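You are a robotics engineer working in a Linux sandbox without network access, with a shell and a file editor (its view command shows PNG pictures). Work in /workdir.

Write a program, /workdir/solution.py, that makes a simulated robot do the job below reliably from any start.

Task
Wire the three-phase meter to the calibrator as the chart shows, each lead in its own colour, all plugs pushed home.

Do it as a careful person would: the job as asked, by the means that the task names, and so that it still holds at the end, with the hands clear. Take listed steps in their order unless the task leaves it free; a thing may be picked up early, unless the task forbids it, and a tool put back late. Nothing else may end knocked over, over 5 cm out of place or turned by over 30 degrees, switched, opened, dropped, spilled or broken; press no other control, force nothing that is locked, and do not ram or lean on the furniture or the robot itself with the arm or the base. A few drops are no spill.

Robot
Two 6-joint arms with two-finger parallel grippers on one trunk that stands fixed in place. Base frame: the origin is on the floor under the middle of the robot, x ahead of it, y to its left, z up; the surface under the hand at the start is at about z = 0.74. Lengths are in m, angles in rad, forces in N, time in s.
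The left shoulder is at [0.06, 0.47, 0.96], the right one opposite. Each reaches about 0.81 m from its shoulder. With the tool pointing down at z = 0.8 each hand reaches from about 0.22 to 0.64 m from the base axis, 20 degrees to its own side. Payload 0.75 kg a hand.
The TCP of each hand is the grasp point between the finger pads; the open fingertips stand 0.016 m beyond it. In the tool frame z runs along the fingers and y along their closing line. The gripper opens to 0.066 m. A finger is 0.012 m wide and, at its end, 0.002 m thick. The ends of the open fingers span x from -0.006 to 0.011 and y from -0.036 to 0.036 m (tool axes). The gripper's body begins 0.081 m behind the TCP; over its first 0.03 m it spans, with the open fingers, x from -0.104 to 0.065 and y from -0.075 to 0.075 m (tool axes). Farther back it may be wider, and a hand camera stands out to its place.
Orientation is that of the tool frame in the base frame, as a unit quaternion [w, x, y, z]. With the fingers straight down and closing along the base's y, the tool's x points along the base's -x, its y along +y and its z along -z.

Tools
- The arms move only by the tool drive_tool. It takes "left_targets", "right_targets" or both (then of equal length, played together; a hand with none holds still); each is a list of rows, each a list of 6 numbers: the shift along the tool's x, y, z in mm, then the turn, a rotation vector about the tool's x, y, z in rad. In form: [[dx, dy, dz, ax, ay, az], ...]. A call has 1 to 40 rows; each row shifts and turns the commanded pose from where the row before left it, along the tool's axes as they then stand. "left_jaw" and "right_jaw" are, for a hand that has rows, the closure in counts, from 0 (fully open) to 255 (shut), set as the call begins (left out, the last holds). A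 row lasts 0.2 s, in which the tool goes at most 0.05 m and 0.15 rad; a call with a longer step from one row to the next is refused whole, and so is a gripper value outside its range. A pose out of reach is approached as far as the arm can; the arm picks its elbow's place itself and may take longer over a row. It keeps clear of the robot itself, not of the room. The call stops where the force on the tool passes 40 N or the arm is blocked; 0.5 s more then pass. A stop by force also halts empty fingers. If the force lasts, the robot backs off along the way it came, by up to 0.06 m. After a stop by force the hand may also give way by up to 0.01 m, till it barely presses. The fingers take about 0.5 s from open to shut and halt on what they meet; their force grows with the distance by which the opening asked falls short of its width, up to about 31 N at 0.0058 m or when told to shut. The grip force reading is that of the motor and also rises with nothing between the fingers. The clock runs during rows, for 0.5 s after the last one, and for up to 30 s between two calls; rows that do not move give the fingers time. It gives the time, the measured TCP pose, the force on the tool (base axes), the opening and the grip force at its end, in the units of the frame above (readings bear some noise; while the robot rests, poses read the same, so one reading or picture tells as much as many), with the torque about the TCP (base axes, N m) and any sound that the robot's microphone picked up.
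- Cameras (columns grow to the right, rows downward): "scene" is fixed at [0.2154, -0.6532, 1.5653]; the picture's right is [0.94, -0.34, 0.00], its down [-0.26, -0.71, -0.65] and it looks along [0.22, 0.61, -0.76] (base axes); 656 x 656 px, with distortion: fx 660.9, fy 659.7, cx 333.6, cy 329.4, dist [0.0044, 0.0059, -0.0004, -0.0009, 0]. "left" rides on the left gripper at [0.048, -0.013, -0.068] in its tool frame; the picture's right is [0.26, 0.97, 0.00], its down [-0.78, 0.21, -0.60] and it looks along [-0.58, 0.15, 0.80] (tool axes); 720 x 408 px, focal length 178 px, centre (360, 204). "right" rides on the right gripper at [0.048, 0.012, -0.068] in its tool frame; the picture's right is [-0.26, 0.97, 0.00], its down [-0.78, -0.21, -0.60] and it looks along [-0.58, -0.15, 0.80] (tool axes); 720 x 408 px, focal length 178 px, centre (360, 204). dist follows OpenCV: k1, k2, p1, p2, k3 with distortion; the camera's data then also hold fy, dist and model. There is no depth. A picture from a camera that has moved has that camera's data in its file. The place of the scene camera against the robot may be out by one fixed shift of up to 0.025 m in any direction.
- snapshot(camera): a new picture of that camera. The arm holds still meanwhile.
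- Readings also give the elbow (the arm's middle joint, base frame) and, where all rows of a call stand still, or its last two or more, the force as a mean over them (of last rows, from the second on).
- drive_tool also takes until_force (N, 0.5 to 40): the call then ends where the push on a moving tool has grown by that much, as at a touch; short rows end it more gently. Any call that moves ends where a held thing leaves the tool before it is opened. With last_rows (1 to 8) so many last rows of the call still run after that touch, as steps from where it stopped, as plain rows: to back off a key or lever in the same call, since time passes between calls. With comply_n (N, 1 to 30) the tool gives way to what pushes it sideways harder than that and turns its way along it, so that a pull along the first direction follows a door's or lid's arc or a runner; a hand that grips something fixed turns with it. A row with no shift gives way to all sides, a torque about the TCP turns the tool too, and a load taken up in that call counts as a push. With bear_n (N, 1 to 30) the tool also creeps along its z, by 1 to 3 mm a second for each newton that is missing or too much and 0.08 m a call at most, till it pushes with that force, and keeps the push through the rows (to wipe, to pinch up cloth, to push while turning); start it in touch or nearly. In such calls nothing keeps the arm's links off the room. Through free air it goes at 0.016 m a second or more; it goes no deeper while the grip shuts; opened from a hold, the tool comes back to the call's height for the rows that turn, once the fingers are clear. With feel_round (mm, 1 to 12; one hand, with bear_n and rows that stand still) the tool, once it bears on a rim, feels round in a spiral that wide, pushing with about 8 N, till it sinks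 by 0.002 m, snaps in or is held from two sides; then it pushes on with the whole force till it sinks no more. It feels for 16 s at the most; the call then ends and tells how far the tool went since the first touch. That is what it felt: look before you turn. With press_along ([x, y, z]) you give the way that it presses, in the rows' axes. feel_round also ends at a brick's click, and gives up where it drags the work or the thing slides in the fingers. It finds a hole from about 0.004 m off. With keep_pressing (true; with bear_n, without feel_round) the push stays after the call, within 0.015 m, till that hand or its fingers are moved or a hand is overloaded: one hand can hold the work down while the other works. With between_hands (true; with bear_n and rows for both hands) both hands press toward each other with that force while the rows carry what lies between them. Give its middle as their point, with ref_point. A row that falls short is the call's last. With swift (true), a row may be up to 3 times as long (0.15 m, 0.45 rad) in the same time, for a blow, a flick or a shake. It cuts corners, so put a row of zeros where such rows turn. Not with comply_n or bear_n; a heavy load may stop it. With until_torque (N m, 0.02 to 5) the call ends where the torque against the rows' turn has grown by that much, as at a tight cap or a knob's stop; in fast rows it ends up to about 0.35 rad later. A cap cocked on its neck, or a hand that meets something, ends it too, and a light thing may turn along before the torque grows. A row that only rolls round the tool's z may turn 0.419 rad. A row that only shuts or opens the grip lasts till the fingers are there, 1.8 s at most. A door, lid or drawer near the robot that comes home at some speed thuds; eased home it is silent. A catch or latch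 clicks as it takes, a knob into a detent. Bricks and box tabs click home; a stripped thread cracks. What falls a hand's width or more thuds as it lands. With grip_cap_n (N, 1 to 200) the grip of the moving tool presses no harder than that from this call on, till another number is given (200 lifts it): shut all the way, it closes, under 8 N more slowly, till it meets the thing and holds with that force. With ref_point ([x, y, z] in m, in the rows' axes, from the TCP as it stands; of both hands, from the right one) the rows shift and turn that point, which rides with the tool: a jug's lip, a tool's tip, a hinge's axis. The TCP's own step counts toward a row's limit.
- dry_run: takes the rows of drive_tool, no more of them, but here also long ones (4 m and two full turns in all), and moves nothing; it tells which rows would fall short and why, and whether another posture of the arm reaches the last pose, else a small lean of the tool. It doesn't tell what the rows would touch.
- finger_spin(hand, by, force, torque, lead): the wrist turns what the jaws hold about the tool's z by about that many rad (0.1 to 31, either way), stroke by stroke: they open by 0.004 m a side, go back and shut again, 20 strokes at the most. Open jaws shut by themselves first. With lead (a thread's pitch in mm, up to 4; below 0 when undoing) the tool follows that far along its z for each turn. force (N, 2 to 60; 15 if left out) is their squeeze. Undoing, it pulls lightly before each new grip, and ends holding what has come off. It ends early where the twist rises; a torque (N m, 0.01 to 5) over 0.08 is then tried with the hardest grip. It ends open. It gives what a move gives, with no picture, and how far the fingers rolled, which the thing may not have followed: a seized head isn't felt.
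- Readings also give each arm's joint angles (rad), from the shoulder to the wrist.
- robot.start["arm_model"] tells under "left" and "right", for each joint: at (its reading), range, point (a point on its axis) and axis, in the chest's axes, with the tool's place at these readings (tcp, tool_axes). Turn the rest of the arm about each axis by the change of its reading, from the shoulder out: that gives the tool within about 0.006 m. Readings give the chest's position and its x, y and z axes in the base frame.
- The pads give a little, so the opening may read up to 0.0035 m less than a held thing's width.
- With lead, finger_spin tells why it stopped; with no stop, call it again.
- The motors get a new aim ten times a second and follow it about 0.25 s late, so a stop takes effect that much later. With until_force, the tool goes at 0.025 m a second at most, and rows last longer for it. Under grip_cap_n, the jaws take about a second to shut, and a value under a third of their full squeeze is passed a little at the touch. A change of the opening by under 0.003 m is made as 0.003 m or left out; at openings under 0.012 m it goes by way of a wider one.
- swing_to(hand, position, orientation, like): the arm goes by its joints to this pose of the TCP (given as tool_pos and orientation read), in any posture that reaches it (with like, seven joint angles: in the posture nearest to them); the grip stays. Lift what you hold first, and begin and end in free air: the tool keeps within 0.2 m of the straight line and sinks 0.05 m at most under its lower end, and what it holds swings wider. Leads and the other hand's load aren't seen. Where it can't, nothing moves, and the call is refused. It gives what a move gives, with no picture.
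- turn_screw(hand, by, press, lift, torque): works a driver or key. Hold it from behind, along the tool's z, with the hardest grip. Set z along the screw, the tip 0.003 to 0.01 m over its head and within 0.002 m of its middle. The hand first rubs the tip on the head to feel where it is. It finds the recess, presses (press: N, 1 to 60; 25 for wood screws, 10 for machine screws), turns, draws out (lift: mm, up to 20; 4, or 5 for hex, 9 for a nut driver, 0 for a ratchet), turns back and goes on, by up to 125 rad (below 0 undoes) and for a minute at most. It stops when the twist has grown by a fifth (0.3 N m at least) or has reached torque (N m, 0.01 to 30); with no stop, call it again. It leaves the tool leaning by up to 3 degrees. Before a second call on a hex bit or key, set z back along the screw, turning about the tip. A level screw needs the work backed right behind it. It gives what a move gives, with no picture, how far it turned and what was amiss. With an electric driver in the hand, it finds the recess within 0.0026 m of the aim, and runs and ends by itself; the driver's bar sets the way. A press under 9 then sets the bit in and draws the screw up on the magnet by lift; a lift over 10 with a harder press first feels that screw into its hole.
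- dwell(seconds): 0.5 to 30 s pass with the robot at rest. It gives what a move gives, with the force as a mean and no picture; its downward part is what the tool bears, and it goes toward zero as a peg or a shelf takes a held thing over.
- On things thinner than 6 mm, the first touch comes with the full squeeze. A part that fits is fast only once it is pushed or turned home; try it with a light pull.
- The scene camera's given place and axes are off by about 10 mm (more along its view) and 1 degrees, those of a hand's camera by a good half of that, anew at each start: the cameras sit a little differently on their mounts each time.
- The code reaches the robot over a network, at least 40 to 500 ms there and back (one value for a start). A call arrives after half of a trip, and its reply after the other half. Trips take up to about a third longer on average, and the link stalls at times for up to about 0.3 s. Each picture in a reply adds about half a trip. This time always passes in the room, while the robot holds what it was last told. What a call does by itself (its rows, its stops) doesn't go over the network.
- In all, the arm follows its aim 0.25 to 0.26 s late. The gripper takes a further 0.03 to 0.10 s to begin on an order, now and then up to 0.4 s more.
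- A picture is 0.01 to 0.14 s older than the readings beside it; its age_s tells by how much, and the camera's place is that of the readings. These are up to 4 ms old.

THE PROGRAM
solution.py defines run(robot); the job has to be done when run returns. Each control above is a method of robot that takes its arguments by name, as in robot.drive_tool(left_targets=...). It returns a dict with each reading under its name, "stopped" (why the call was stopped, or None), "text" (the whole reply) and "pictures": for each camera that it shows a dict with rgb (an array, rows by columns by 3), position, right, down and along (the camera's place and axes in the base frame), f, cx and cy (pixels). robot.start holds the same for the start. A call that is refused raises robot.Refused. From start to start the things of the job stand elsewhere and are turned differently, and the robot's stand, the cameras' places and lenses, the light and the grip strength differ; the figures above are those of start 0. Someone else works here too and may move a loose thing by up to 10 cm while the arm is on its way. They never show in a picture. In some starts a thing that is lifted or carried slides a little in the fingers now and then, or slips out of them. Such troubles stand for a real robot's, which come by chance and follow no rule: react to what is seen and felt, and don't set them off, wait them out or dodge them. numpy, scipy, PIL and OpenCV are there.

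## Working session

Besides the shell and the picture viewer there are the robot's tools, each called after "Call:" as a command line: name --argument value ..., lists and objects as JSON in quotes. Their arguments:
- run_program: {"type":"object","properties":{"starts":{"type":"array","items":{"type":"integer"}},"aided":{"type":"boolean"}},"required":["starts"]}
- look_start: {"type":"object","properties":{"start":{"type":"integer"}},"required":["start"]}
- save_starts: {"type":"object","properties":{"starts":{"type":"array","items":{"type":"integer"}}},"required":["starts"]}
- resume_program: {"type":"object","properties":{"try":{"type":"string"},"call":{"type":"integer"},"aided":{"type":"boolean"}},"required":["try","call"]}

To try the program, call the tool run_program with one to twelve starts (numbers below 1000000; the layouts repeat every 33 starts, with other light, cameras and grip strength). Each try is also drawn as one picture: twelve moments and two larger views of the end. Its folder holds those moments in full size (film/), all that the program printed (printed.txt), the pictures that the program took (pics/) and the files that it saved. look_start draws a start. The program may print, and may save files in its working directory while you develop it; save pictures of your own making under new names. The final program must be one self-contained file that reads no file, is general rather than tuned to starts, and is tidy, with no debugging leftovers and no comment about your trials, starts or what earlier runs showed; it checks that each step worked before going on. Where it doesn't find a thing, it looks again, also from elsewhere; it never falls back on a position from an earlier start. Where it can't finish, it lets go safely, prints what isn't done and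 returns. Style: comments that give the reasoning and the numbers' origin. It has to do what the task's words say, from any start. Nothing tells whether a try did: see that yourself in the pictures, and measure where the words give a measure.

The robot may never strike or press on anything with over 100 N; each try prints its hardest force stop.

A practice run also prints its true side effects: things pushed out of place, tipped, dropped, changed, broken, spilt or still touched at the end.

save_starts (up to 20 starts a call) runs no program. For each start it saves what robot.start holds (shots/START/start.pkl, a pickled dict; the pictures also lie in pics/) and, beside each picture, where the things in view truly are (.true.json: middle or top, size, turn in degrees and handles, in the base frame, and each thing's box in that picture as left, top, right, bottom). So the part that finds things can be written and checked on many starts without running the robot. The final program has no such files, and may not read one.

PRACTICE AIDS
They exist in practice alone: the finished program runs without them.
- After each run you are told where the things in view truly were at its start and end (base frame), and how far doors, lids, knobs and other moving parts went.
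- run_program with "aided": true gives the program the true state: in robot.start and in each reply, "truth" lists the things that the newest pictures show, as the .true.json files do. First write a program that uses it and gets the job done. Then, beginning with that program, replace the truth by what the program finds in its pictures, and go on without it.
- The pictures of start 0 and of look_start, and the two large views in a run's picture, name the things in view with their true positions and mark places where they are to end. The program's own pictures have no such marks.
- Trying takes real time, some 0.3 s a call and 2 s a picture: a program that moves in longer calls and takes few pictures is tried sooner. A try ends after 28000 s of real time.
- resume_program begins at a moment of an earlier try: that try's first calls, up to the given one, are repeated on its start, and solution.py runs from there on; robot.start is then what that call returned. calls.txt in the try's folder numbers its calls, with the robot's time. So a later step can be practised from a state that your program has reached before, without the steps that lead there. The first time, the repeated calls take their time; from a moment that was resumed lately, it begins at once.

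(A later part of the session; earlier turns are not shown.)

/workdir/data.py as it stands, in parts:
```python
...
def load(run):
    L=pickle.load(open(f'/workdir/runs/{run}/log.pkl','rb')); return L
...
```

Call:
run_program --starts '[23104,53169,83236,113300,143366,173430,203498,233562,263609,293696,323742,353794]'

```text
start 23104: the program ran to its end; ended at 1125 s after 669 calls; force stops 0; side effects: none; picture: runs/042_start23104/film.png
truly, at the start (base frame, m): red lead middle [0.434, 0.291, 0.751]; red plug middle [0.559, 0.305, 0.754], turned -90.0 degrees; red plug middle [0.559, 0.277, 0.754], turned -90.0 degrees; yellow lead middle [0.434, -0.275, 0.751]; yellow plug middle [0.559, -0.261, 0.754], turned -90.0 degrees; yellow plug middle [0.559, -0.289, 0.754], turned -90.0 degrees; blue lead middle [0.434, 0.347, 0.751]; blue plug middle [0.559, 0.361, 0.754], turned -90.0 degrees; blue plug middle [0.559, 0.333, 0.754], turned -90.0 degrees; black lead middle [0.434, -0.387, 0.751]; black plug middle [0.559, -0.373, 0.754], turned -90.0 degrees; black plug middle [0.559, -0.401, 0.754], turned -90.0 degrees; green lead middle [0.434, 0.235, 0.751]; green plug middle [0.559, 0.249, 0.754], turned -90.0 degrees; green plug middle [0.559, 0.221, 0.754], turned -90.0 degrees; white lead middle [0.434, -0.331, 0.751]
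truly, at the end (base frame, m): red lead middle [0.408, 0.041, 0.767]; red plug middle [0.515, 0.165, 0.784], turned -90.0 degrees; red plug middle [0.515, -0.075, 0.784], turned -90.0 degrees; yellow lead middle [0.416, -0.002, 0.766]; yellow plug middle [0.515, 0.133, 0.784], turned -89.0 degrees; yellow plug middle [0.515, -0.139, 0.784], turned -91.0 degrees; blue lead middle [0.414, -0.033, 0.772]; blue plug middle [0.515, 0.101, 0.784], turned -90.0 degrees; blue plug middle [0.515, -0.171, 0.784], turned -89.0 degrees; black lead middle [0.4, 0.006, 0.771]; black plug middle [0.515, -0.043, 0.784], turned -90.0 degrees; black plug middle [0.515, 0.069, 0.784], turned -90.0 degrees; green lead middle [0.408, -0.086, 0.767]; green plug middle [0.515, 0.037, 0.784], turned -90.0 degrees; green plug middle [0.515, -0.203, 0.784], turned -90.0 degrees; white lead middle [0.393, -0.041, 0.769]
all twelve plugs are home

start 53169: the program ran to its end; ended at 1021 s after 608 calls; force stops 0; side effects: none; picture: runs/042_start53169/film.png
truly, at the start (base frame, m): red lead middle [0.434, 0.191, 0.751]; red plug middle [0.559, 0.205, 0.754], turned -90.0 degrees; red plug middle [0.559, 0.177, 0.754], turned -90.0 degrees; yellow lead middle [0.434, -0.375, 0.751]; yellow plug middle [0.559, -0.361, 0.754], turned -90.0 degrees; yellow plug middle [0.559, -0.389, 0.754], turned -90.0 degrees; blue lead middle [0.434, 0.247, 0.751]; blue plug middle [0.559, 0.261, 0.754], turned -90.0 degrees; blue plug middle [0.559, 0.233, 0.754], turned -90.0 degrees; black lead middle [0.434, -0.487, 0.751]; black plug middle [0.559, -0.473, 0.754], turned -90.0 degrees; black plug middle [0.559, -0.501, 0.754], turned -90.0 degrees; green lead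 middle [0.434, 0.135, 0.751]; green plug middle [0.559, 0.149, 0.754], turned -90.0 degrees; green plug middle [0.559, 0.121, 0.754], turned -90.0 degrees; white lead middle [0.434, -0.431, 0.751]
truly, at the end (base frame, m): red lead middle [0.408, -0.058, 0.767]; red plug middle [0.514, 0.065, 0.784], turned -90.0 degrees; red plug middle [0.514, -0.176, 0.784], turned -90.0 degrees; yellow lead middle [0.416, -0.1, 0.766]; yellow plug middle [0.514, 0.033, 0.784], turned -89.0 degrees; yellow plug middle [0.514, -0.24, 0.784], turned -91.0 degrees; blue lead middle [0.414, -0.137, 0.77]; blue plug middle [0.514, 0.001, 0.784], turned -90.0 degrees; blue plug middle [0.514, -0.272, 0.784], turned -90.0 degrees; black lead middle [0.4, -0.086, 0.771]; black plug middle [0.514, -0.144, 0.784], turned -90.0 degrees; black plug middle [0.514, -0.03, 0.784], turned -90.0 degrees; green lead middle [0.408, -0.187, 0.767]; green plug middle [0.514, -0.063, 0.784], turned -90.0 degrees; green plug middle [0.514, -0.304, 0.784], turned -90.0 degrees; white lead middle [0.392, -0.146, 0.767]
all twelve plugs are home

start 83236: the program ran to its end; ended at 1125 s after 672 calls; force stops 0; side effects: none; picture: runs/042_start83236/film.png
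truly, at the start (base frame, m): red lead middle [0.434, 0.191, 0.751]; red plug middle [0.559, 0.205, 0.754], turned -90.0 degrees; red plug middle [0.559, 0.177, 0.754], turned -90.0 degrees; yellow lead middle [0.434, -0.375, 0.751]; yellow plug middle [0.559, -0.361, 0.754], turned -90.0 degrees; yellow plug middle [0.559, -0.389, 0.754], turned -90.0 degrees; blue lead middle [0.434, 0.247, 0.751]; blue plug middle [0.559, 0.261, 0.754], turned -90.0 degrees; blue plug middle [0.559, 0.233, 0.754], turned -90.0 degrees; black lead middle [0.434, -0.487, 0.751]; black plug middle [0.559, -0.473, 0.754], turned -90.0 degrees; black plug middle [0.559, -0.501, 0.754], turned -90.0 degrees; green lead middle [0.434, 0.135, 0.751]; green plug middle [0.559, 0.149, 0.754], turned -90.0 degrees; green plug middle [0.559, 0.121, 0.754], turned -90.0 degrees; white lead middle [0.434, -0.431, 0.751]
truly, at the end (base frame, m): red lead middle [0.408, -0.059, 0.767]; red plug middle [0.514, 0.065, 0.784], turned -90.0 degrees; red plug middle [0.514, -0.176, 0.784], turned -90.0 degrees; yellow lead middle [0.416, -0.1, 0.766]; yellow plug middle [0.514, 0.033, 0.784], turned -89.0 degrees; yellow plug middle [0.514, -0.24, 0.784], turned -90.0 degrees; blue lead middle [0.414, -0.138, 0.77]; blue plug middle [0.514, 0.001, 0.784], turned -90.0 degrees; blue plug middle [0.514, -0.272, 0.784], turned -90.0 degrees; black lead middle [0.4, -0.086, 0.771]; black plug middle [0.515, -0.144, 0.784], turned -90.0 degrees; black plug middle [0.514, -0.031, 0.784], turned -90.0 degrees; green lead middle [0.408, -0.187, 0.768]; green plug middle [0.514, -0.063, 0.784], turned -90.0 degrees; green plug middle [0.514, -0.304, 0.784], turned -90.0 degrees; white lead middle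 [0.393, -0.145, 0.767]
the left camera's views of the sockets don't agree
all twelve plugs are home

start 113300: the program ran to its end; ended at 1287 s after 667 calls; force stops 0; side effects: none; picture: runs/042_start113300/film.png
truly, at the start (base frame, m): red lead middle [0.434, 0.241, 0.751]; red plug middle [0.559, 0.255, 0.754], turned -90.0 degrees; red plug middle [0.559, 0.227, 0.754], turned -90.0 degrees; yellow lead middle [0.434, -0.325, 0.751]; yellow plug middle [0.559, -0.311, 0.754], turned -90.0 degrees; yellow plug middle [0.559, -0.339, 0.754], turned -90.0 degrees; blue lead middle [0.434, 0.297, 0.751]; blue plug middle [0.559, 0.311, 0.754], turned -90.0 degrees; blue plug middle [0.559, 0.283, 0.754], turned -90.0 degrees; black lead middle [0.434, -0.437, 0.751]; black plug middle [0.559, -0.423, 0.754], turned -90.0 degrees; black plug middle [0.559, -0.451, 0.754], turned -90.0 degrees; green lead middle [0.434, 0.185, 0.751]; green plug middle [0.559, 0.199, 0.754], turned -90.0 degrees; green plug middle [0.559, 0.171, 0.754], turned -90.0 degrees; white lead middle [0.434, -0.381, 0.751]
truly, at the end (base frame, m): red lead middle [0.408, -0.008, 0.767]; red plug middle [0.515, 0.115, 0.784], turned -90.0 degrees; red plug middle [0.515, -0.125, 0.784], turned -90.0 degrees; yellow lead middle [0.416, -0.051, 0.766]; yellow plug middle [0.515, 0.083, 0.784], turned -90.0 degrees; yellow plug middle [0.515, -0.189, 0.784], turned -90.0 degrees; blue lead middle [0.415, -0.087, 0.77]; blue plug middle [0.515, 0.051, 0.784], turned -89.0 degrees; blue plug middle [0.515, -0.221, 0.784], turned -91.0 degrees; black lead middle [0.401, -0.035, 0.771]; black plug middle [0.515, -0.093, 0.784], turned -90.0 degrees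; black plug middle [0.515, 0.019, 0.784], turned -90.0 degrees; green lead middle [0.408, -0.138, 0.767]; green plug middle [0.515, -0.013, 0.784], turned -90.0 degrees; green plug middle [0.515, -0.253, 0.784], turned -90.0 degrees; white lead middle [0.393, -0.095, 0.766]
all twelve plugs are home

start 143366: the program ran to its end; ended at 1187 s after 635 calls; force stops 0; side effects: none; picture: runs/042_start143366/film.png
truly, at the start (base frame, m): red lead middle [0.434, 0.241, 0.751]; red plug middle [0.559, 0.255, 0.754], turned -90.0 degrees; red plug middle [0.559, 0.227, 0.754], turned -90.0 degrees; yellow lead middle [0.434, -0.325, 0.751]; yellow plug middle [0.559, -0.311, 0.754], turned -90.0 degrees; yellow plug middle [0.559, -0.339, 0.754], turned -90.0 degrees; blue lead middle [0.434, 0.297, 0.751]; blue plug middle [0.559, 0.311, 0.754], turned -90.0 degrees; blue plug middle [0.559, 0.283, 0.754], turned -90.0 degrees; black lead middle [0.434, -0.437, 0.751]; black plug middle [0.559, -0.423, 0.754], turned -90.0 degrees; black plug middle [0.559, -0.451, 0.754], turned -90.0 degrees; green lead middle [0.434, 0.185, 0.751]; green plug middle [0.559, 0.199, 0.754], turned -90.0 degrees; green plug middle [0.559, 0.171, 0.754], turned -90.0 degrees; white lead middle [0.434, -0.381, 0.751]
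truly, at the end (base frame, m): red lead middle [0.408, -0.008, 0.767]; red plug middle [0.514, 0.115, 0.784], turned -90.0 degrees; red plug middle [0.514, -0.126, 0.784], turned -90.0 degrees; yellow lead middle [0.415, -0.051, 0.766]; yellow plug middle [0.514, 0.083, 0.784], turned -90.0 degrees; yellow plug middle [0.514, -0.19, 0.784], turned -91.0 degrees; blue lead middle [0.414, -0.087, 0.77]; blue plug middle [0.514, 0.051, 0.784], turned -90.0 degrees; blue plug middle [0.514, -0.222, 0.784], turned -90.0 degrees; black lead middle [0.4, -0.036, 0.771]; black plug middle [0.514, -0.094, 0.784], turned -90.0 degrees; black plug middle [0.514, 0.019, 0.784], turned -90.0 degrees; green lead middle [0.407, -0.139, 0.767]; green plug middle [0.514, -0.013, 0.784], turned -90.0 degrees; green plug middle [0.514, -0.254, 0.784], turned -90.0 degrees; white lead middle [0.392, -0.094, 0.766]
all twelve plugs are home

start 173430: the program ran to its end; ended at 1193 s after 634 calls; force stops 0; side effects: none; picture: runs/042_start173430/film.png
truly, at the start (base frame, m): red lead middle [0.434, 0.191, 0.751]; red plug middle [0.559, 0.205, 0.754], turned -90.0 degrees; red plug middle [0.559, 0.177, 0.754], turned -90.0 degrees; yellow lead middle [0.434, -0.375, 0.751]; yellow plug middle [0.559, -0.361, 0.754], turned -90.0 degrees; yellow plug middle [0.559, -0.389, 0.754], turned -90.0 degrees; blue lead middle [0.434, 0.247, 0.751]; blue plug middle [0.559, 0.261, 0.754], turned -90.0 degrees; blue plug middle [0.559, 0.233, 0.754], turned -90.0 degrees; black lead middle [0.434, -0.487, 0.751]; black plug middle [0.559, -0.473, 0.754], turned -90.0 degrees; black plug middle [0.559, -0.501, 0.754], turned -90.0 degrees; green lead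 middle [0.434, 0.135, 0.751]; green plug middle [0.559, 0.149, 0.754], turned -90.0 degrees; green plug middle [0.559, 0.121, 0.754], turned -90.0 degrees; white lead middle [0.434, -0.431, 0.751]
truly, at the end (base frame, m): red lead middle [0.408, -0.058, 0.767]; red plug middle [0.515, 0.065, 0.784], turned -90.0 degrees; red plug middle [0.515, -0.175, 0.784], turned -90.0 degrees; yellow lead middle [0.416, -0.101, 0.766]; yellow plug middle [0.515, 0.033, 0.784], turned -89.0 degrees; yellow plug middle [0.514, -0.239, 0.784], turned -91.0 degrees; blue lead middle [0.414, -0.137, 0.771]; blue plug middle [0.515, 0.001, 0.784], turned -90.0 degrees; blue plug middle [0.514, -0.271, 0.784], turned -91.0 degrees; black lead middle [0.4, -0.085, 0.772]; black plug middle [0.515, -0.143, 0.784], turned -90.0 degrees; black plug middle [0.515, -0.031, 0.784], turned -90.0 degrees; green lead middle [0.408, -0.187, 0.767]; green plug middle [0.515, -0.063, 0.784], turned -90.0 degrees; green plug middle [0.514, -0.303, 0.784], turned -90.0 degrees; white lead middle [0.393, -0.146, 0.767]
all twelve plugs are home

start 203498: the program ran to its end; ended at 1163 s after 660 calls; force stops 0; side effects: none; picture: runs/042_start203498/film.png
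truly, at the start (base frame, m): red lead middle [0.433, 0.241, 0.751]; red plug middle [0.559, 0.255, 0.754], turned -90.0 degrees; red plug middle [0.559, 0.227, 0.754], turned -90.0 degrees; yellow lead middle [0.434, -0.325, 0.751]; yellow plug middle [0.56, -0.311, 0.754], turned -90.0 degrees; yellow plug middle [0.56, -0.339, 0.754], turned -90.0 degrees; blue lead middle [0.433, 0.297, 0.751]; blue plug middle [0.559, 0.311, 0.754], turned -90.0 degrees; blue plug middle [0.559, 0.283, 0.754], turned -90.0 degrees; black lead middle [0.434, -0.437, 0.751]; black plug middle [0.56, -0.423, 0.754], turned -90.0 degrees; black plug middle [0.56, -0.451, 0.754], turned -90.0 degrees; green lead middle [0.433, 0.185, 0.751]; green plug middle [0.559, 0.199, 0.754], turned -90.0 degrees; green plug middle [0.559, 0.171, 0.754], turned -90.0 degrees; white lead middle [0.434, -0.381, 0.751]
truly, at the end (base frame, m): red lead middle [0.408, -0.008, 0.767]; red plug middle [0.514, 0.115, 0.784], turned -90.0 degrees; red plug middle [0.515, -0.126, 0.784], turned -90.0 degrees; yellow lead middle [0.415, -0.051, 0.767]; yellow plug middle [0.514, 0.083, 0.784], turned -90.0 degrees; yellow plug middle [0.514, -0.189, 0.784], turned -91.0 degrees; blue lead middle [0.414, -0.087, 0.77]; blue plug middle [0.514, 0.051, 0.784], turned -90.0 degrees; blue plug middle [0.514, -0.222, 0.784], turned -91.0 degrees; black lead middle [0.4, -0.036, 0.772]; black plug middle [0.515, -0.094, 0.784], turned -90.0 degrees; black plug middle [0.514, 0.019, 0.784], turned -90.0 degrees; green lead middle [0.408, -0.139, 0.767]; green plug middle [0.514, -0.013, 0.784], turned -89.0 degrees; green plug middle [0.514, -0.254, 0.784], turned -90.0 degrees; white lead middle [0.393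, -0.095, 0.767]
all twelve plugs are home

start 233562: the program ran to its end; ended at 1278 s after 638 calls; force stops 0; side effects: none; picture: runs/042_start233562/film.png
truly, at the start (base frame, m): red lead middle [0.434, 0.191, 0.751]; red plug middle [0.559, 0.205, 0.754], turned -90.0 degrees; red plug middle [0.559, 0.177, 0.754], turned -90.0 degrees; yellow lead middle [0.434, -0.375, 0.751]; yellow plug middle [0.559, -0.361, 0.754], turned -90.0 degrees; yellow plug middle [0.559, -0.389, 0.754], turned -90.0 degrees; blue lead middle [0.434, 0.247, 0.751]; blue plug middle [0.559, 0.261, 0.754], turned -90.0 degrees; blue plug middle [0.559, 0.233, 0.754], turned -90.0 degrees; black lead middle [0.434, -0.487, 0.751]; black plug middle [0.559, -0.473, 0.754], turned -90.0 degrees; black plug middle [0.559, -0.501, 0.754], turned -90.0 degrees; green lead middle [0.434, 0.135, 0.751]; green plug middle [0.559, 0.149, 0.754], turned -90.0 degrees; green plug middle [0.559, 0.121, 0.754], turned -90.0 degrees; white lead middle [0.434, -0.431, 0.751]
truly, at the end (base frame, m): red lead middle [0.408, -0.059, 0.767]; red plug middle [0.515, 0.065, 0.784], turned -90.0 degrees; red plug middle [0.515, -0.176, 0.784], turned -90.0 degrees; yellow lead middle [0.416, -0.101, 0.766]; yellow plug middle [0.515, 0.033, 0.784], turned -89.0 degrees; yellow plug middle [0.515, -0.24, 0.784], turned -90.0 degrees; blue lead middle [0.415, -0.137, 0.77]; blue plug middle [0.515, 0.001, 0.784], turned -90.0 degrees; blue plug middle [0.515, -0.272, 0.784], turned -90.0 degrees; black lead middle [0.401, -0.085, 0.772]; black plug middle [0.515, -0.144, 0.784], turned -90.0 degrees; black plug middle [0.515, -0.03, 0.784], turned -90.0 degrees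; green lead middle [0.408, -0.187, 0.767]; green plug middle [0.515, -0.063, 0.784], turned -90.0 degrees; green plug middle [0.515, -0.304, 0.784], turned -90.0 degrees; white lead middle [0.393, -0.145, 0.767]
all twelve plugs are home

start 263609: the program ran to its end; ended at 1162 s after 659 calls; force stops 0; side effects: none; picture: runs/042_start263609/film.png
truly, at the start (base frame, m): red lead middle [0.434, 0.341, 0.751]; red plug middle [0.559, 0.355, 0.754], turned -90.0 degrees; red plug middle [0.559, 0.327, 0.754], turned -90.0 degrees; yellow lead middle [0.434, -0.225, 0.751]; yellow plug middle [0.559, -0.211, 0.754], turned -90.0 degrees; yellow plug middle [0.559, -0.239, 0.754], turned -90.0 degrees; blue lead middle [0.434, 0.397, 0.751]; blue plug middle [0.559, 0.411, 0.754], turned -90.0 degrees; blue plug middle [0.559, 0.383, 0.754], turned -90.0 degrees; black lead middle [0.434, -0.337, 0.751]; black plug middle [0.559, -0.323, 0.754], turned -90.0 degrees; black plug middle [0.559, -0.351, 0.754], turned -90.0 degrees; green lead middle [0.434, 0.285, 0.751]; green plug middle [0.559, 0.299, 0.754], turned -90.0 degrees; green plug middle [0.559, 0.271, 0.754], turned -90.0 degrees; white lead middle [0.434, -0.281, 0.751]
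truly, at the end (base frame, m): red lead middle [0.408, 0.091, 0.767]; red plug middle [0.515, 0.215, 0.784], turned -90.0 degrees; red plug middle [0.515, -0.026, 0.784], turned -91.0 degrees; yellow lead middle [0.415, 0.048, 0.767]; yellow plug middle [0.515, 0.183, 0.784], turned -89.0 degrees; yellow plug middle [0.514, -0.09, 0.784], turned -91.0 degrees; blue lead middle [0.414, 0.013, 0.77]; blue plug middle [0.515, 0.151, 0.784], turned -89.0 degrees; blue plug middle [0.514, -0.122, 0.784], turned -91.0 degrees; black lead middle [0.403, 0.052, 0.771]; black plug middle [0.515, 0.006, 0.784], turned -90.0 degrees; black plug middle [0.515, 0.119, 0.784], turned -90.0 degrees; green lead middle [0.408, -0.035, 0.766]; green plug middle [0.515, 0.087, 0.784], turned -90.0 degrees; green plug middle [0.514, -0.154, 0.784], turned -90.0 degrees; white lead middle [0.393, 0.009, 0.767]
all twelve plugs are home

start 293696: the program ran to its end; ended at 1114 s after 645 calls; force stops 0; side effects: none; picture: runs/042_start293696/film.png
truly, at the start (base frame, m): red lead middle [0.434, 0.241, 0.751]; red plug middle [0.559, 0.255, 0.754], turned -90.0 degrees; red plug middle [0.559, 0.227, 0.754], turned -90.0 degrees; yellow lead middle [0.434, -0.325, 0.751]; yellow plug middle [0.559, -0.311, 0.754], turned -90.0 degrees; yellow plug middle [0.559, -0.339, 0.754], turned -90.0 degrees; blue lead middle [0.434, 0.297, 0.751]; blue plug middle [0.559, 0.311, 0.754], turned -90.0 degrees; blue plug middle [0.559, 0.283, 0.754], turned -90.0 degrees; black lead middle [0.434, -0.437, 0.751]; black plug middle [0.559, -0.423, 0.754], turned -90.0 degrees; black plug middle [0.559, -0.451, 0.754], turned -90.0 degrees; green lead middle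 [0.434, 0.185, 0.751]; green plug middle [0.559, 0.199, 0.754], turned -90.0 degrees; green plug middle [0.559, 0.171, 0.754], turned -90.0 degrees; white lead middle [0.434, -0.381, 0.751]
truly, at the end (base frame, m): red lead middle [0.408, -0.008, 0.767]; red plug middle [0.515, 0.115, 0.784], turned -90.0 degrees; red plug middle [0.515, -0.125, 0.784], turned -90.0 degrees; yellow lead middle [0.416, -0.05, 0.766]; yellow plug middle [0.515, 0.083, 0.784], turned -90.0 degrees; yellow plug middle [0.515, -0.189, 0.784], turned -90.0 degrees; blue lead middle [0.415, -0.087, 0.77]; blue plug middle [0.515, 0.051, 0.784], turned -89.0 degrees; blue plug middle [0.515, -0.221, 0.784], turned -90.0 degrees; black lead middle [0.4, -0.036, 0.77]; black plug middle [0.515, -0.094, 0.784], turned -90.0 degrees; black plug middle [0.515, 0.019, 0.784], turned -90.0 degrees; green lead middle [0.408, -0.138, 0.767]; green plug middle [0.515, -0.013, 0.784], turned -90.0 degrees; green plug middle [0.514, -0.254, 0.784], turned -90.0 degrees; white lead middle [0.393, -0.095, 0.766]
all twelve plugs are home

start 323742: the program ran to its end; ended at 1343 s after 658 calls; force stops 0; side effects: none; picture: runs/042_start323742/film.png
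truly, at the start (base frame, m): red lead middle [0.434, 0.341, 0.751]; red plug middle [0.559, 0.355, 0.754], turned -90.0 degrees; red plug middle [0.559, 0.327, 0.754], turned -90.0 degrees; yellow lead middle [0.434, -0.225, 0.751]; yellow plug middle [0.559, -0.211, 0.754], turned -90.0 degrees; yellow plug middle [0.559, -0.239, 0.754], turned -90.0 degrees; blue lead middle [0.434, 0.397, 0.751]; blue plug middle [0.559, 0.411, 0.754], turned -90.0 degrees; blue plug middle [0.559, 0.383, 0.754], turned -90.0 degrees; black lead middle [0.434, -0.337, 0.751]; black plug middle [0.559, -0.323, 0.754], turned -90.0 degrees; black plug middle [0.559, -0.351, 0.754], turned -90.0 degrees; green lead middle [0.434, 0.285, 0.751]; green plug middle [0.559, 0.299, 0.754], turned -90.0 degrees; green plug middle [0.559, 0.271, 0.754], turned -90.0 degrees; white lead middle [0.434, -0.281, 0.751]
truly, at the end (base frame, m): red lead middle [0.408, 0.091, 0.767]; red plug middle [0.515, 0.215, 0.784], turned -90.0 degrees; red plug middle [0.514, -0.025, 0.784], turned -91.0 degrees; yellow lead middle [0.415, 0.049, 0.767]; yellow plug middle [0.515, 0.183, 0.784], turned -90.0 degrees; yellow plug middle [0.514, -0.089, 0.784], turned -91.0 degrees; blue lead middle [0.414, 0.014, 0.772]; blue plug middle [0.515, 0.151, 0.784], turned -90.0 degrees; blue plug middle [0.514, -0.121, 0.784], turned -91.0 degrees; black lead middle [0.403, 0.052, 0.77]; black plug middle [0.515, 0.007, 0.784], turned -90.0 degrees; black plug middle [0.515, 0.119, 0.784], turned -90.0 degrees; green lead middle [0.408, -0.035, 0.767]; green plug middle [0.515, 0.087, 0.784], turned -90.0 degrees; green plug middle [0.514, -0.153, 0.784], turned -91.0 degrees; white lead middle [0.394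, 0.011, 0.767]
all twelve plugs are home

start 353794: the program ran to its end; ended at 1250 s after 688 calls; force stops 0; side effects: none; picture: runs/042_start353794/film.png
truly, at the start (base frame, m): red lead middle [0.434, 0.291, 0.751]; red plug middle [0.559, 0.305, 0.754], turned -90.0 degrees; red plug middle [0.559, 0.277, 0.754], turned -90.0 degrees; yellow lead middle [0.434, -0.275, 0.751]; yellow plug middle [0.559, -0.261, 0.754], turned -90.0 degrees; yellow plug middle [0.559, -0.289, 0.754], turned -90.0 degrees; blue lead middle [0.434, 0.347, 0.751]; blue plug middle [0.559, 0.361, 0.754], turned -90.0 degrees; blue plug middle [0.559, 0.333, 0.754], turned -90.0 degrees; black lead middle [0.434, -0.387, 0.751]; black plug middle [0.559, -0.373, 0.754], turned -90.0 degrees; black plug middle [0.559, -0.401, 0.754], turned -90.0 degrees; green lead middle [0.434, 0.235, 0.751]; green plug middle [0.559, 0.249, 0.754], turned -90.0 degrees; green plug middle [0.559, 0.221, 0.754], turned -90.0 degrees; white lead middle [0.434, -0.331, 0.751]
truly, at the end (base frame, m): red lead middle [0.408, 0.04, 0.767]; red plug middle [0.514, 0.164, 0.784], turned -90.0 degrees; red plug middle [0.514, -0.076, 0.784], turned -91.0 degrees; yellow lead middle [0.415, -0.003, 0.766]; yellow plug middle [0.514, 0.132, 0.784], turned -90.0 degrees; yellow plug middle [0.514, -0.14, 0.784], turned -91.0 degrees; blue lead middle [0.414, -0.034, 0.772]; blue plug middle [0.514, 0.1, 0.784], turned -90.0 degrees; blue plug middle [0.514, -0.172, 0.784], turned -79.0 degrees; black lead middle [0.4, 0.005, 0.772]; black plug middle [0.514, -0.044, 0.784], turned -90.0 degrees; black plug middle [0.514, 0.068, 0.784], turned -90.0 degrees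; green lead middle [0.408, -0.086, 0.766]; green plug middle [0.514, 0.036, 0.784], turned -90.0 degrees; green plug middle [0.514, -0.204, 0.784], turned -90.0 degrees; white lead middle [0.393, -0.042, 0.769]
all twelve plugs are home
```

```bash
cd /workdir && ls runs/042_start353794 runs/042_start353794/film && ls runs/042_start353794/pics | tail -12 && cat runs/042_start353794/printed.txt | tail
```

```text
runs/042_start353794:
calls.txt
film
film.png
pics
printed.txt
solution.py

runs/042_start353794/film:
00_0s.png
01_37s.png
02_73s.png
03_138s.png
04_200s.png
05_283s.png
06_443s.png
07_616s.png
08_800s.png
09_935s.png
10_1095s.png
11_1250s.png
734_right.json
734_right.png
736_right.json
736_right.png
738_right.json
738_right.png
740_right.json
740_right.png
742_right.json
742_right.png
744_right.json
744_right.png
all twelve plugs are home
```

View /workdir/runs/042_start353794/film.png

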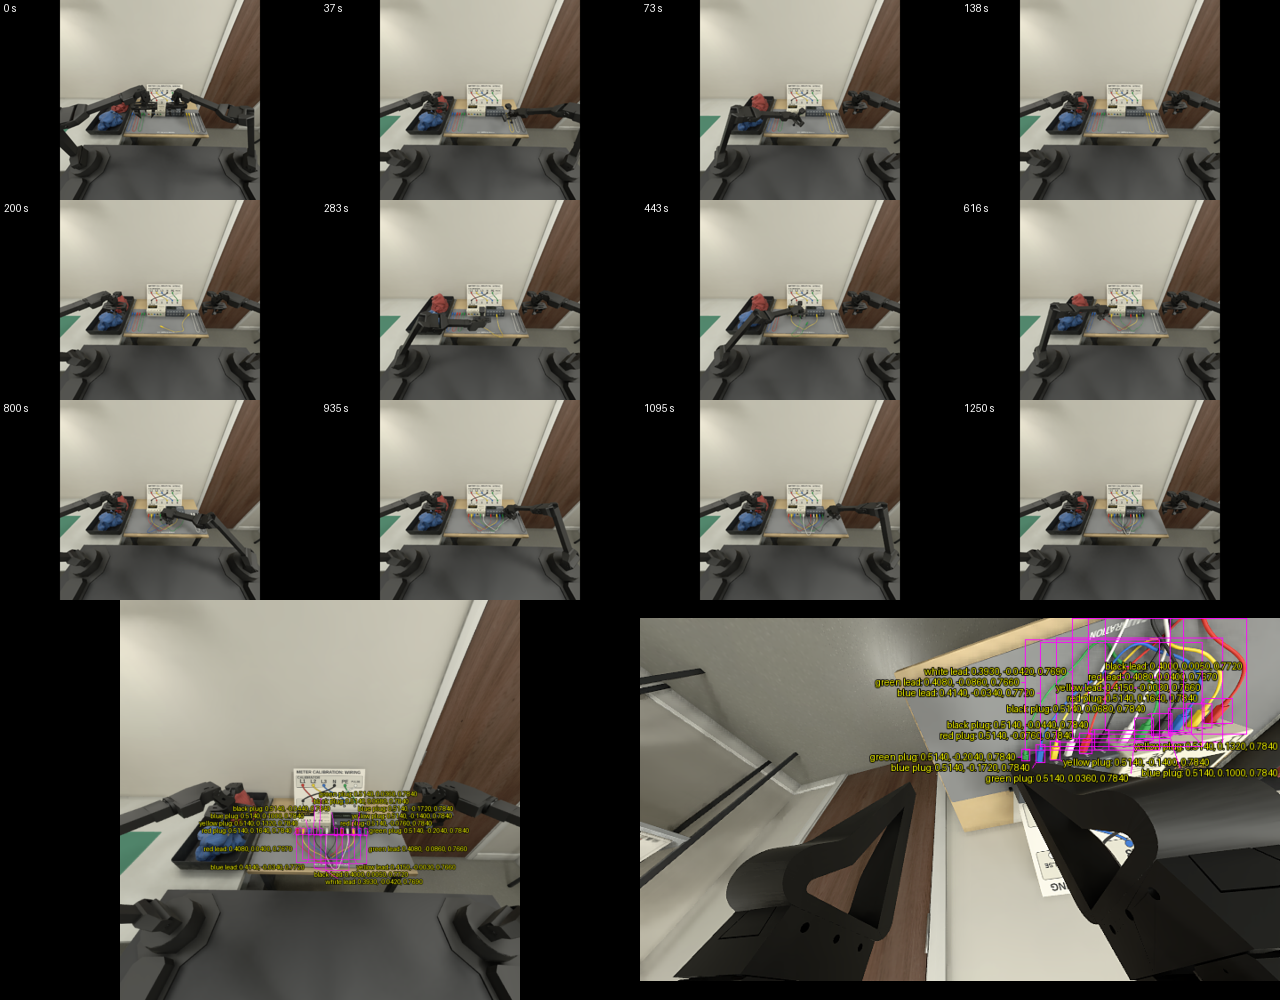

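```bash
cd /workdir && ls runs/042_start353794/pics | grep png | tail -24 | tr '\n' ' '; echo; tail -40 runs/042_start353794/calls.txt | cut -c1-160; cat pv.py; sed -n '/^def run/,$p' solution.py
```

```text
658_right.png 666_left.png 668_left.png 670_left.png 674_left.png 695_left.png 708_left.png 710_left.png 712_left.png 714_left.png 716_left.png 719_left.png 721_left.png 723_left.png 725_left.png 728_right.png 730_right.png 732_right.png 734_right.png 736_right.png 738_right.png 740_right.png 742_right.png 744_right.png 
649 1200.9 s drive_tool
650 1203.0 s drive_tool
651 1204.3 s drive_tool
652 1204.5 s snapshot
653 1206.2 s drive_tool
654 1206.3 s snapshot
655 1209.1 s drive_tool
656 1209.3 s snapshot
657 1211.0 s drive_tool
658 1211.2 s snapshot
659 1212.9 s drive_tool
660 1213.1 s snapshot
661 1214.8 s drive_tool
662 1215.0 s snapshot
663 1216.8 s drive_tool
664 1217.0 s snapshot
665 1218.8 s drive_tool
666 1219.0 s snapshot
667 1221.0 s drive_tool
668 1221.2 s snapshot
669 1226.2 s drive_tool
670 1230.2 s drive_tool
671 1230.3 s snapshot
672 1232.1 s drive_tool
673 1232.3 s snapshot
674 1234.2 s drive_tool
675 1234.4 s snapshot
676 1236.3 s drive_tool
677 1236.5 s snapshot
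678 1238.0 s drive_tool
679 1238.2 s snapshot
680 1240.1 s drive_tool
681 1240.3 s snapshot
682 1241.7 s drive_tool
683 1241.9 s snapshot
684 1243.6 s drive_tool
685 1243.8 s snapshot
686 1245.7 s drive_tool
687 1245.9 s snapshot
688 1249.4 s drive_tool
import sys,glob,cv2,numpy as np,re,json
# usage: pv.py run from to [cols] | pv.py run n,n,n -> tmp/a.png, upright pictures of a final-build run
run=sys.argv[1]; fs={int(re.match(r'(\d+)_',f.split('/')[-1])[1]):f for f in glob.glob(f'/workdir/runs/{run}/pics/*.png') if 'scene' not in f}
if ',' in sys.argv[2]: ns=[int(n) for n in sys.argv[2].split(',') if n]; cols=2
else: ns=[n for n in sorted(fs) if int(sys.argv[2])<=n<=int(sys.argv[3])]; cols=int(sys.argv[4]) if len(sys.argv)>4 else 3
ims=[]
for n in ns:
    im=cv2.imread(fs[n])[::-1,::-1].copy(); j=json.load(open(fs[n][:-4]+'.json'))
    cv2.putText(im,f"{n} {fs[n].split('_')[-1][:-4]} {j['position']}",(5,20),0,0.7,(255,0,255),2); ims.append(im)
while len(ims)%cols: ims.append(0*ims[0])
im=np.vstack([np.hstack(ims[k:k+cols]) for k in range(0,len(ims),cols)])
if cols>2: im=cv2.resize(im,None,fx=2.2/cols,fy=2.2/cols,interpolation=cv2.INTER_AREA)
cv2.imwrite('/workdir/tmp/a.png',im)
def run(robot):
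    job = Job(robot)
    try:
        job.work()
    except Exception as error:      # whatever stops the work, the hands have to let go and clear
        print(f"stopped: {error!r}")
    job.finish()
```

```bash
cd /workdir && python pv.py 042_start353794 708 744 3 && cp tmp/a.png tmp/chk_353794.png
```

```text
(no output)
```

View /workdir/tmp/chk_353794.png

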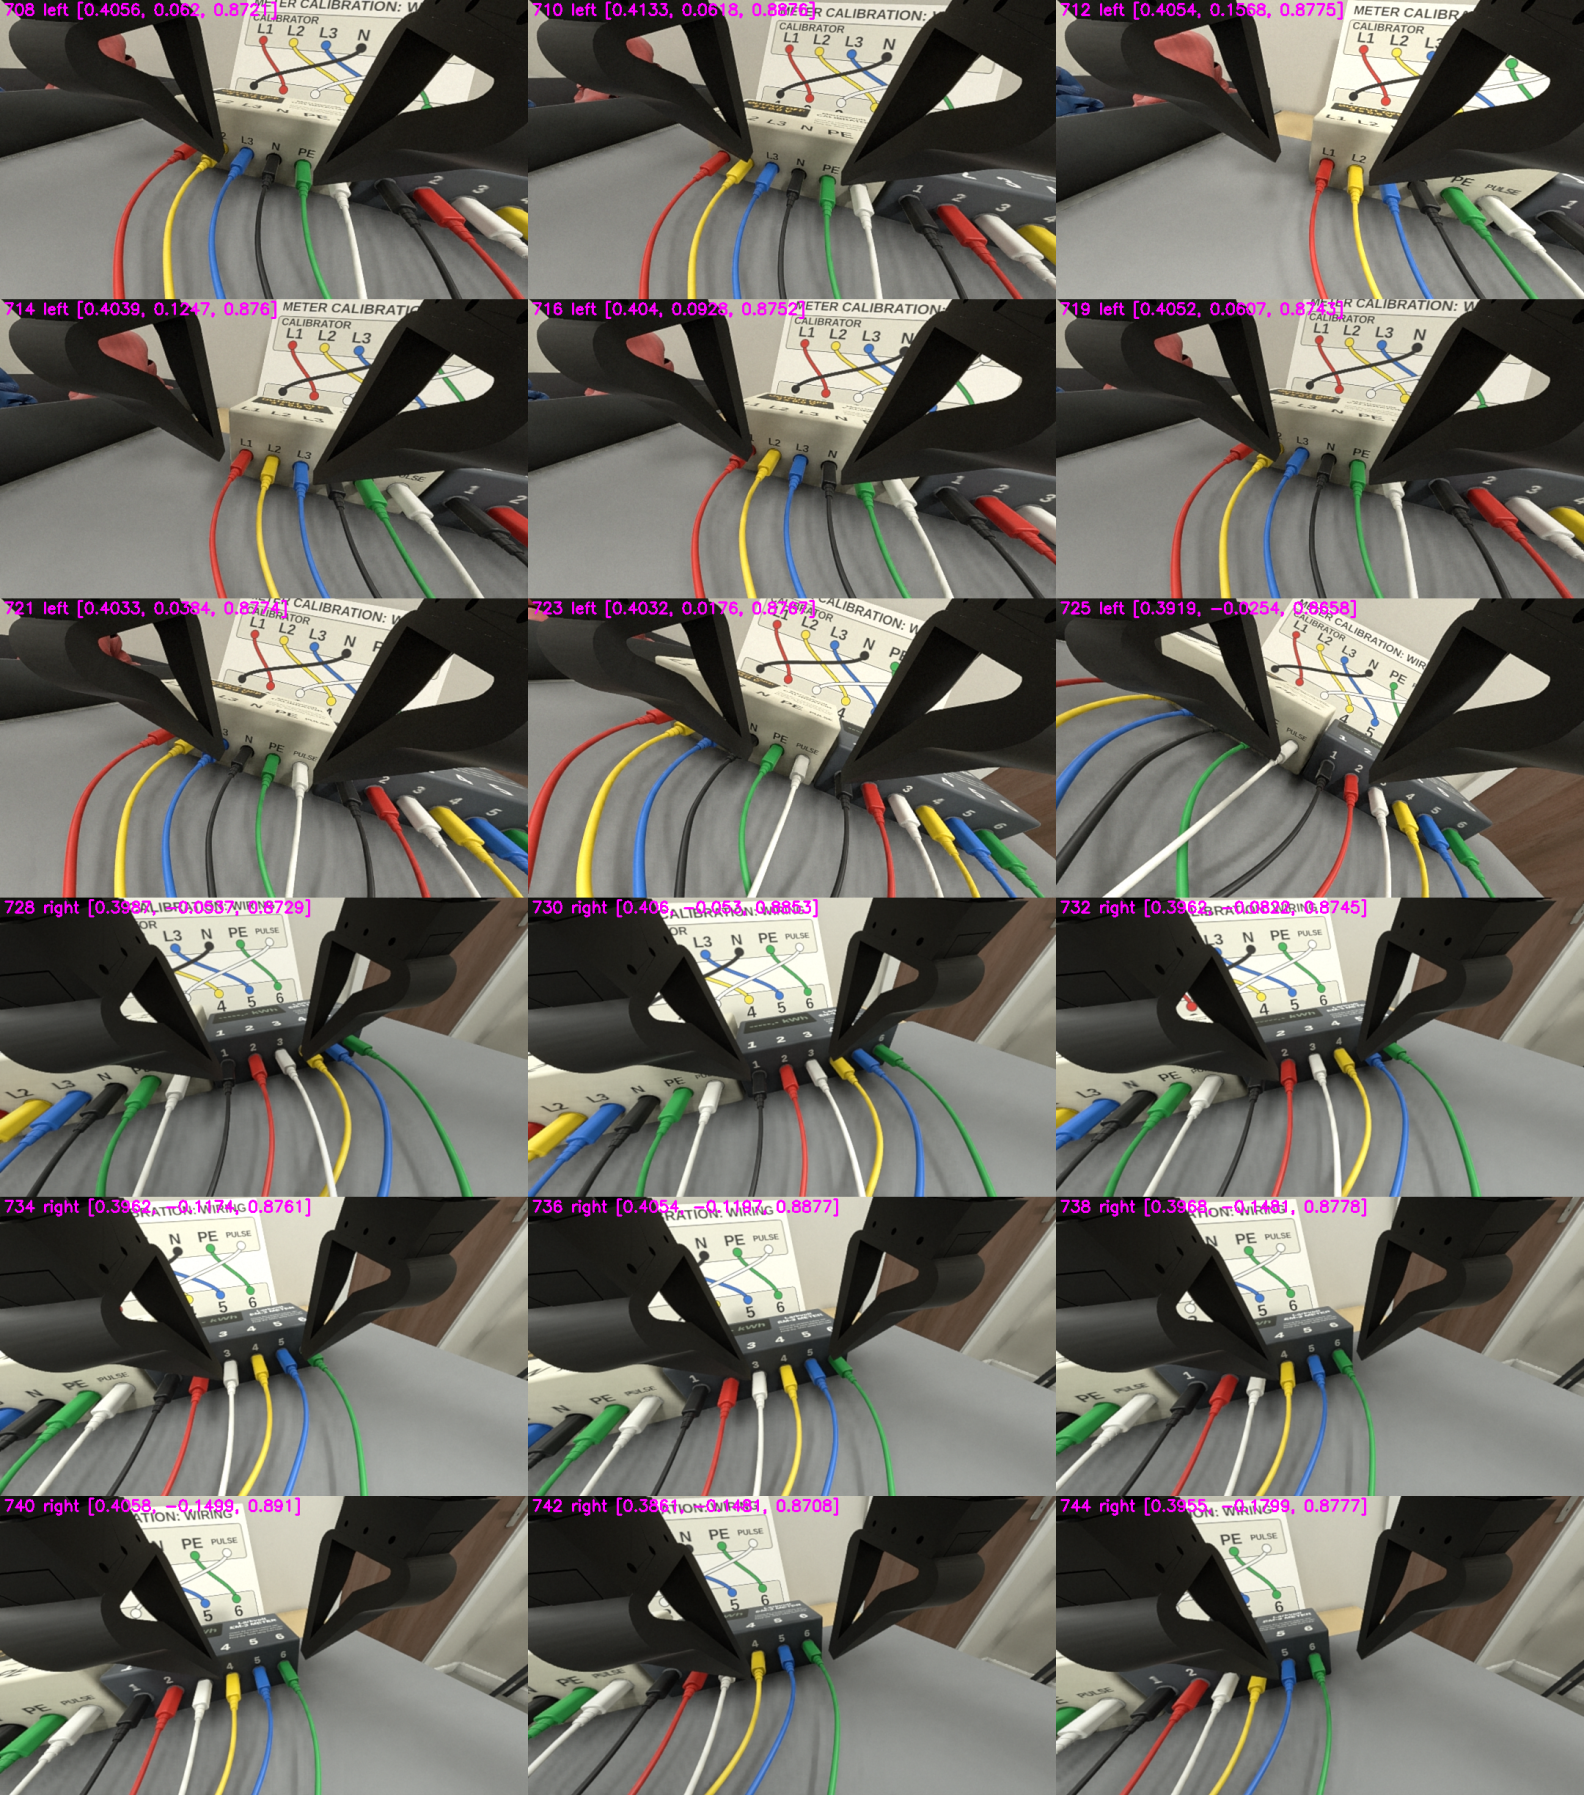

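```bash
cd /workdir && cat > tmp/whites.py <<'E'
import sys,glob,cv2,numpy as np,re,json
run=sys.argv[1]
shift=lambda s:{0:0,1:.05,2:-.05,3:-.05,4:.05,5:.1,6:-.05,7:0,8:.05,9:.1,10:-.05,11:0,12:.1}.get(s%33, -.05 if (13<=s%33<=23 and s%33%2) else 0)
rows=[]
for d in sorted(glob.glob(f'runs/{run}_start*')):
    s=int(d.split('start')[1])
    fs=sorted((int(re.match(r'(\d+)_',f.split('/')[-1])[1]),f) for f in glob.glob(d+'/pics/*.png') if 'scene' not in f)
    tiles=[]
    for side,y,off in (('left',-0.046,0.02),('right',-0.160,0.05)):
        P=np.array([0.515,y+shift(s),0.784])
        best=None
        for n,f in [x for x in fs if side in x[1]][-9:]:
            j=json.load(open(f[:-4]+'.json'))
            sc=abs(j['position'][1]-P[1]-off)
            if best is None or sc<best[0]: best=(sc,n,f,j)
        _,n,f,j=best
        v=P-np.array(j['position']); 
        z=v@np.array(j['along']); u=j['cx']+j['f']*(v@np.array(j['right']))/z; w=j['cy']+j['f']*(v@np.array(j['down']))/z
        im=cv2.imread(f); c=cv2.getRectSubPix(im,(150,110),(float(u),float(w)))[::-1,::-1]
        c=cv2.resize(c,None,fx=2.6,fy=2.6,interpolation=cv2.INTER_CUBIC)
        cv2.putText(c,f'{s} {side} {n}',(4,18),0,0.55,(255,0,255),2); tiles.append(c)
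    rows.append(np.hstack(tiles))
if len(rows)%2: rows.append(0*rows[0])
cv2.imwrite(f'tmp/whites_{run}.png',np.vstack([np.hstack(rows[k:k+2]) for k in range(0,len(rows),2)]))
E
cat runs/042_start353794/pics/744_right.json; python tmp/whites.py 042
python - <<'E'
import cv2,numpy as np
t=[]
for n in (736,738,742,744):
    im=cv2.imread(f'/workdir/runs/042_start353794/pics/{n}_right.png')[::-1,::-1]
    t.append(cv2.resize(im[170:300,260:460],None,fx=3.6,fy=3.6,interpolation=cv2.INTER_CUBIC))
cv2.imwrite('/workdir/tmp/blue.png',np.vstack([np.hstack(t[:2]),np.hstack(t[2:])]))
E
```

```text
{"position": [0.3955, -0.1799, 0.8777], "right": [0.1771, 0.976, 0.1265], "down": [0.4602, -0.1958, 0.8659], "along": [0.8699, -0.0952, -0.4839], "f": 178.1, "cx": 360.0, "cy": 204.0, "age_s": 0.034}
```

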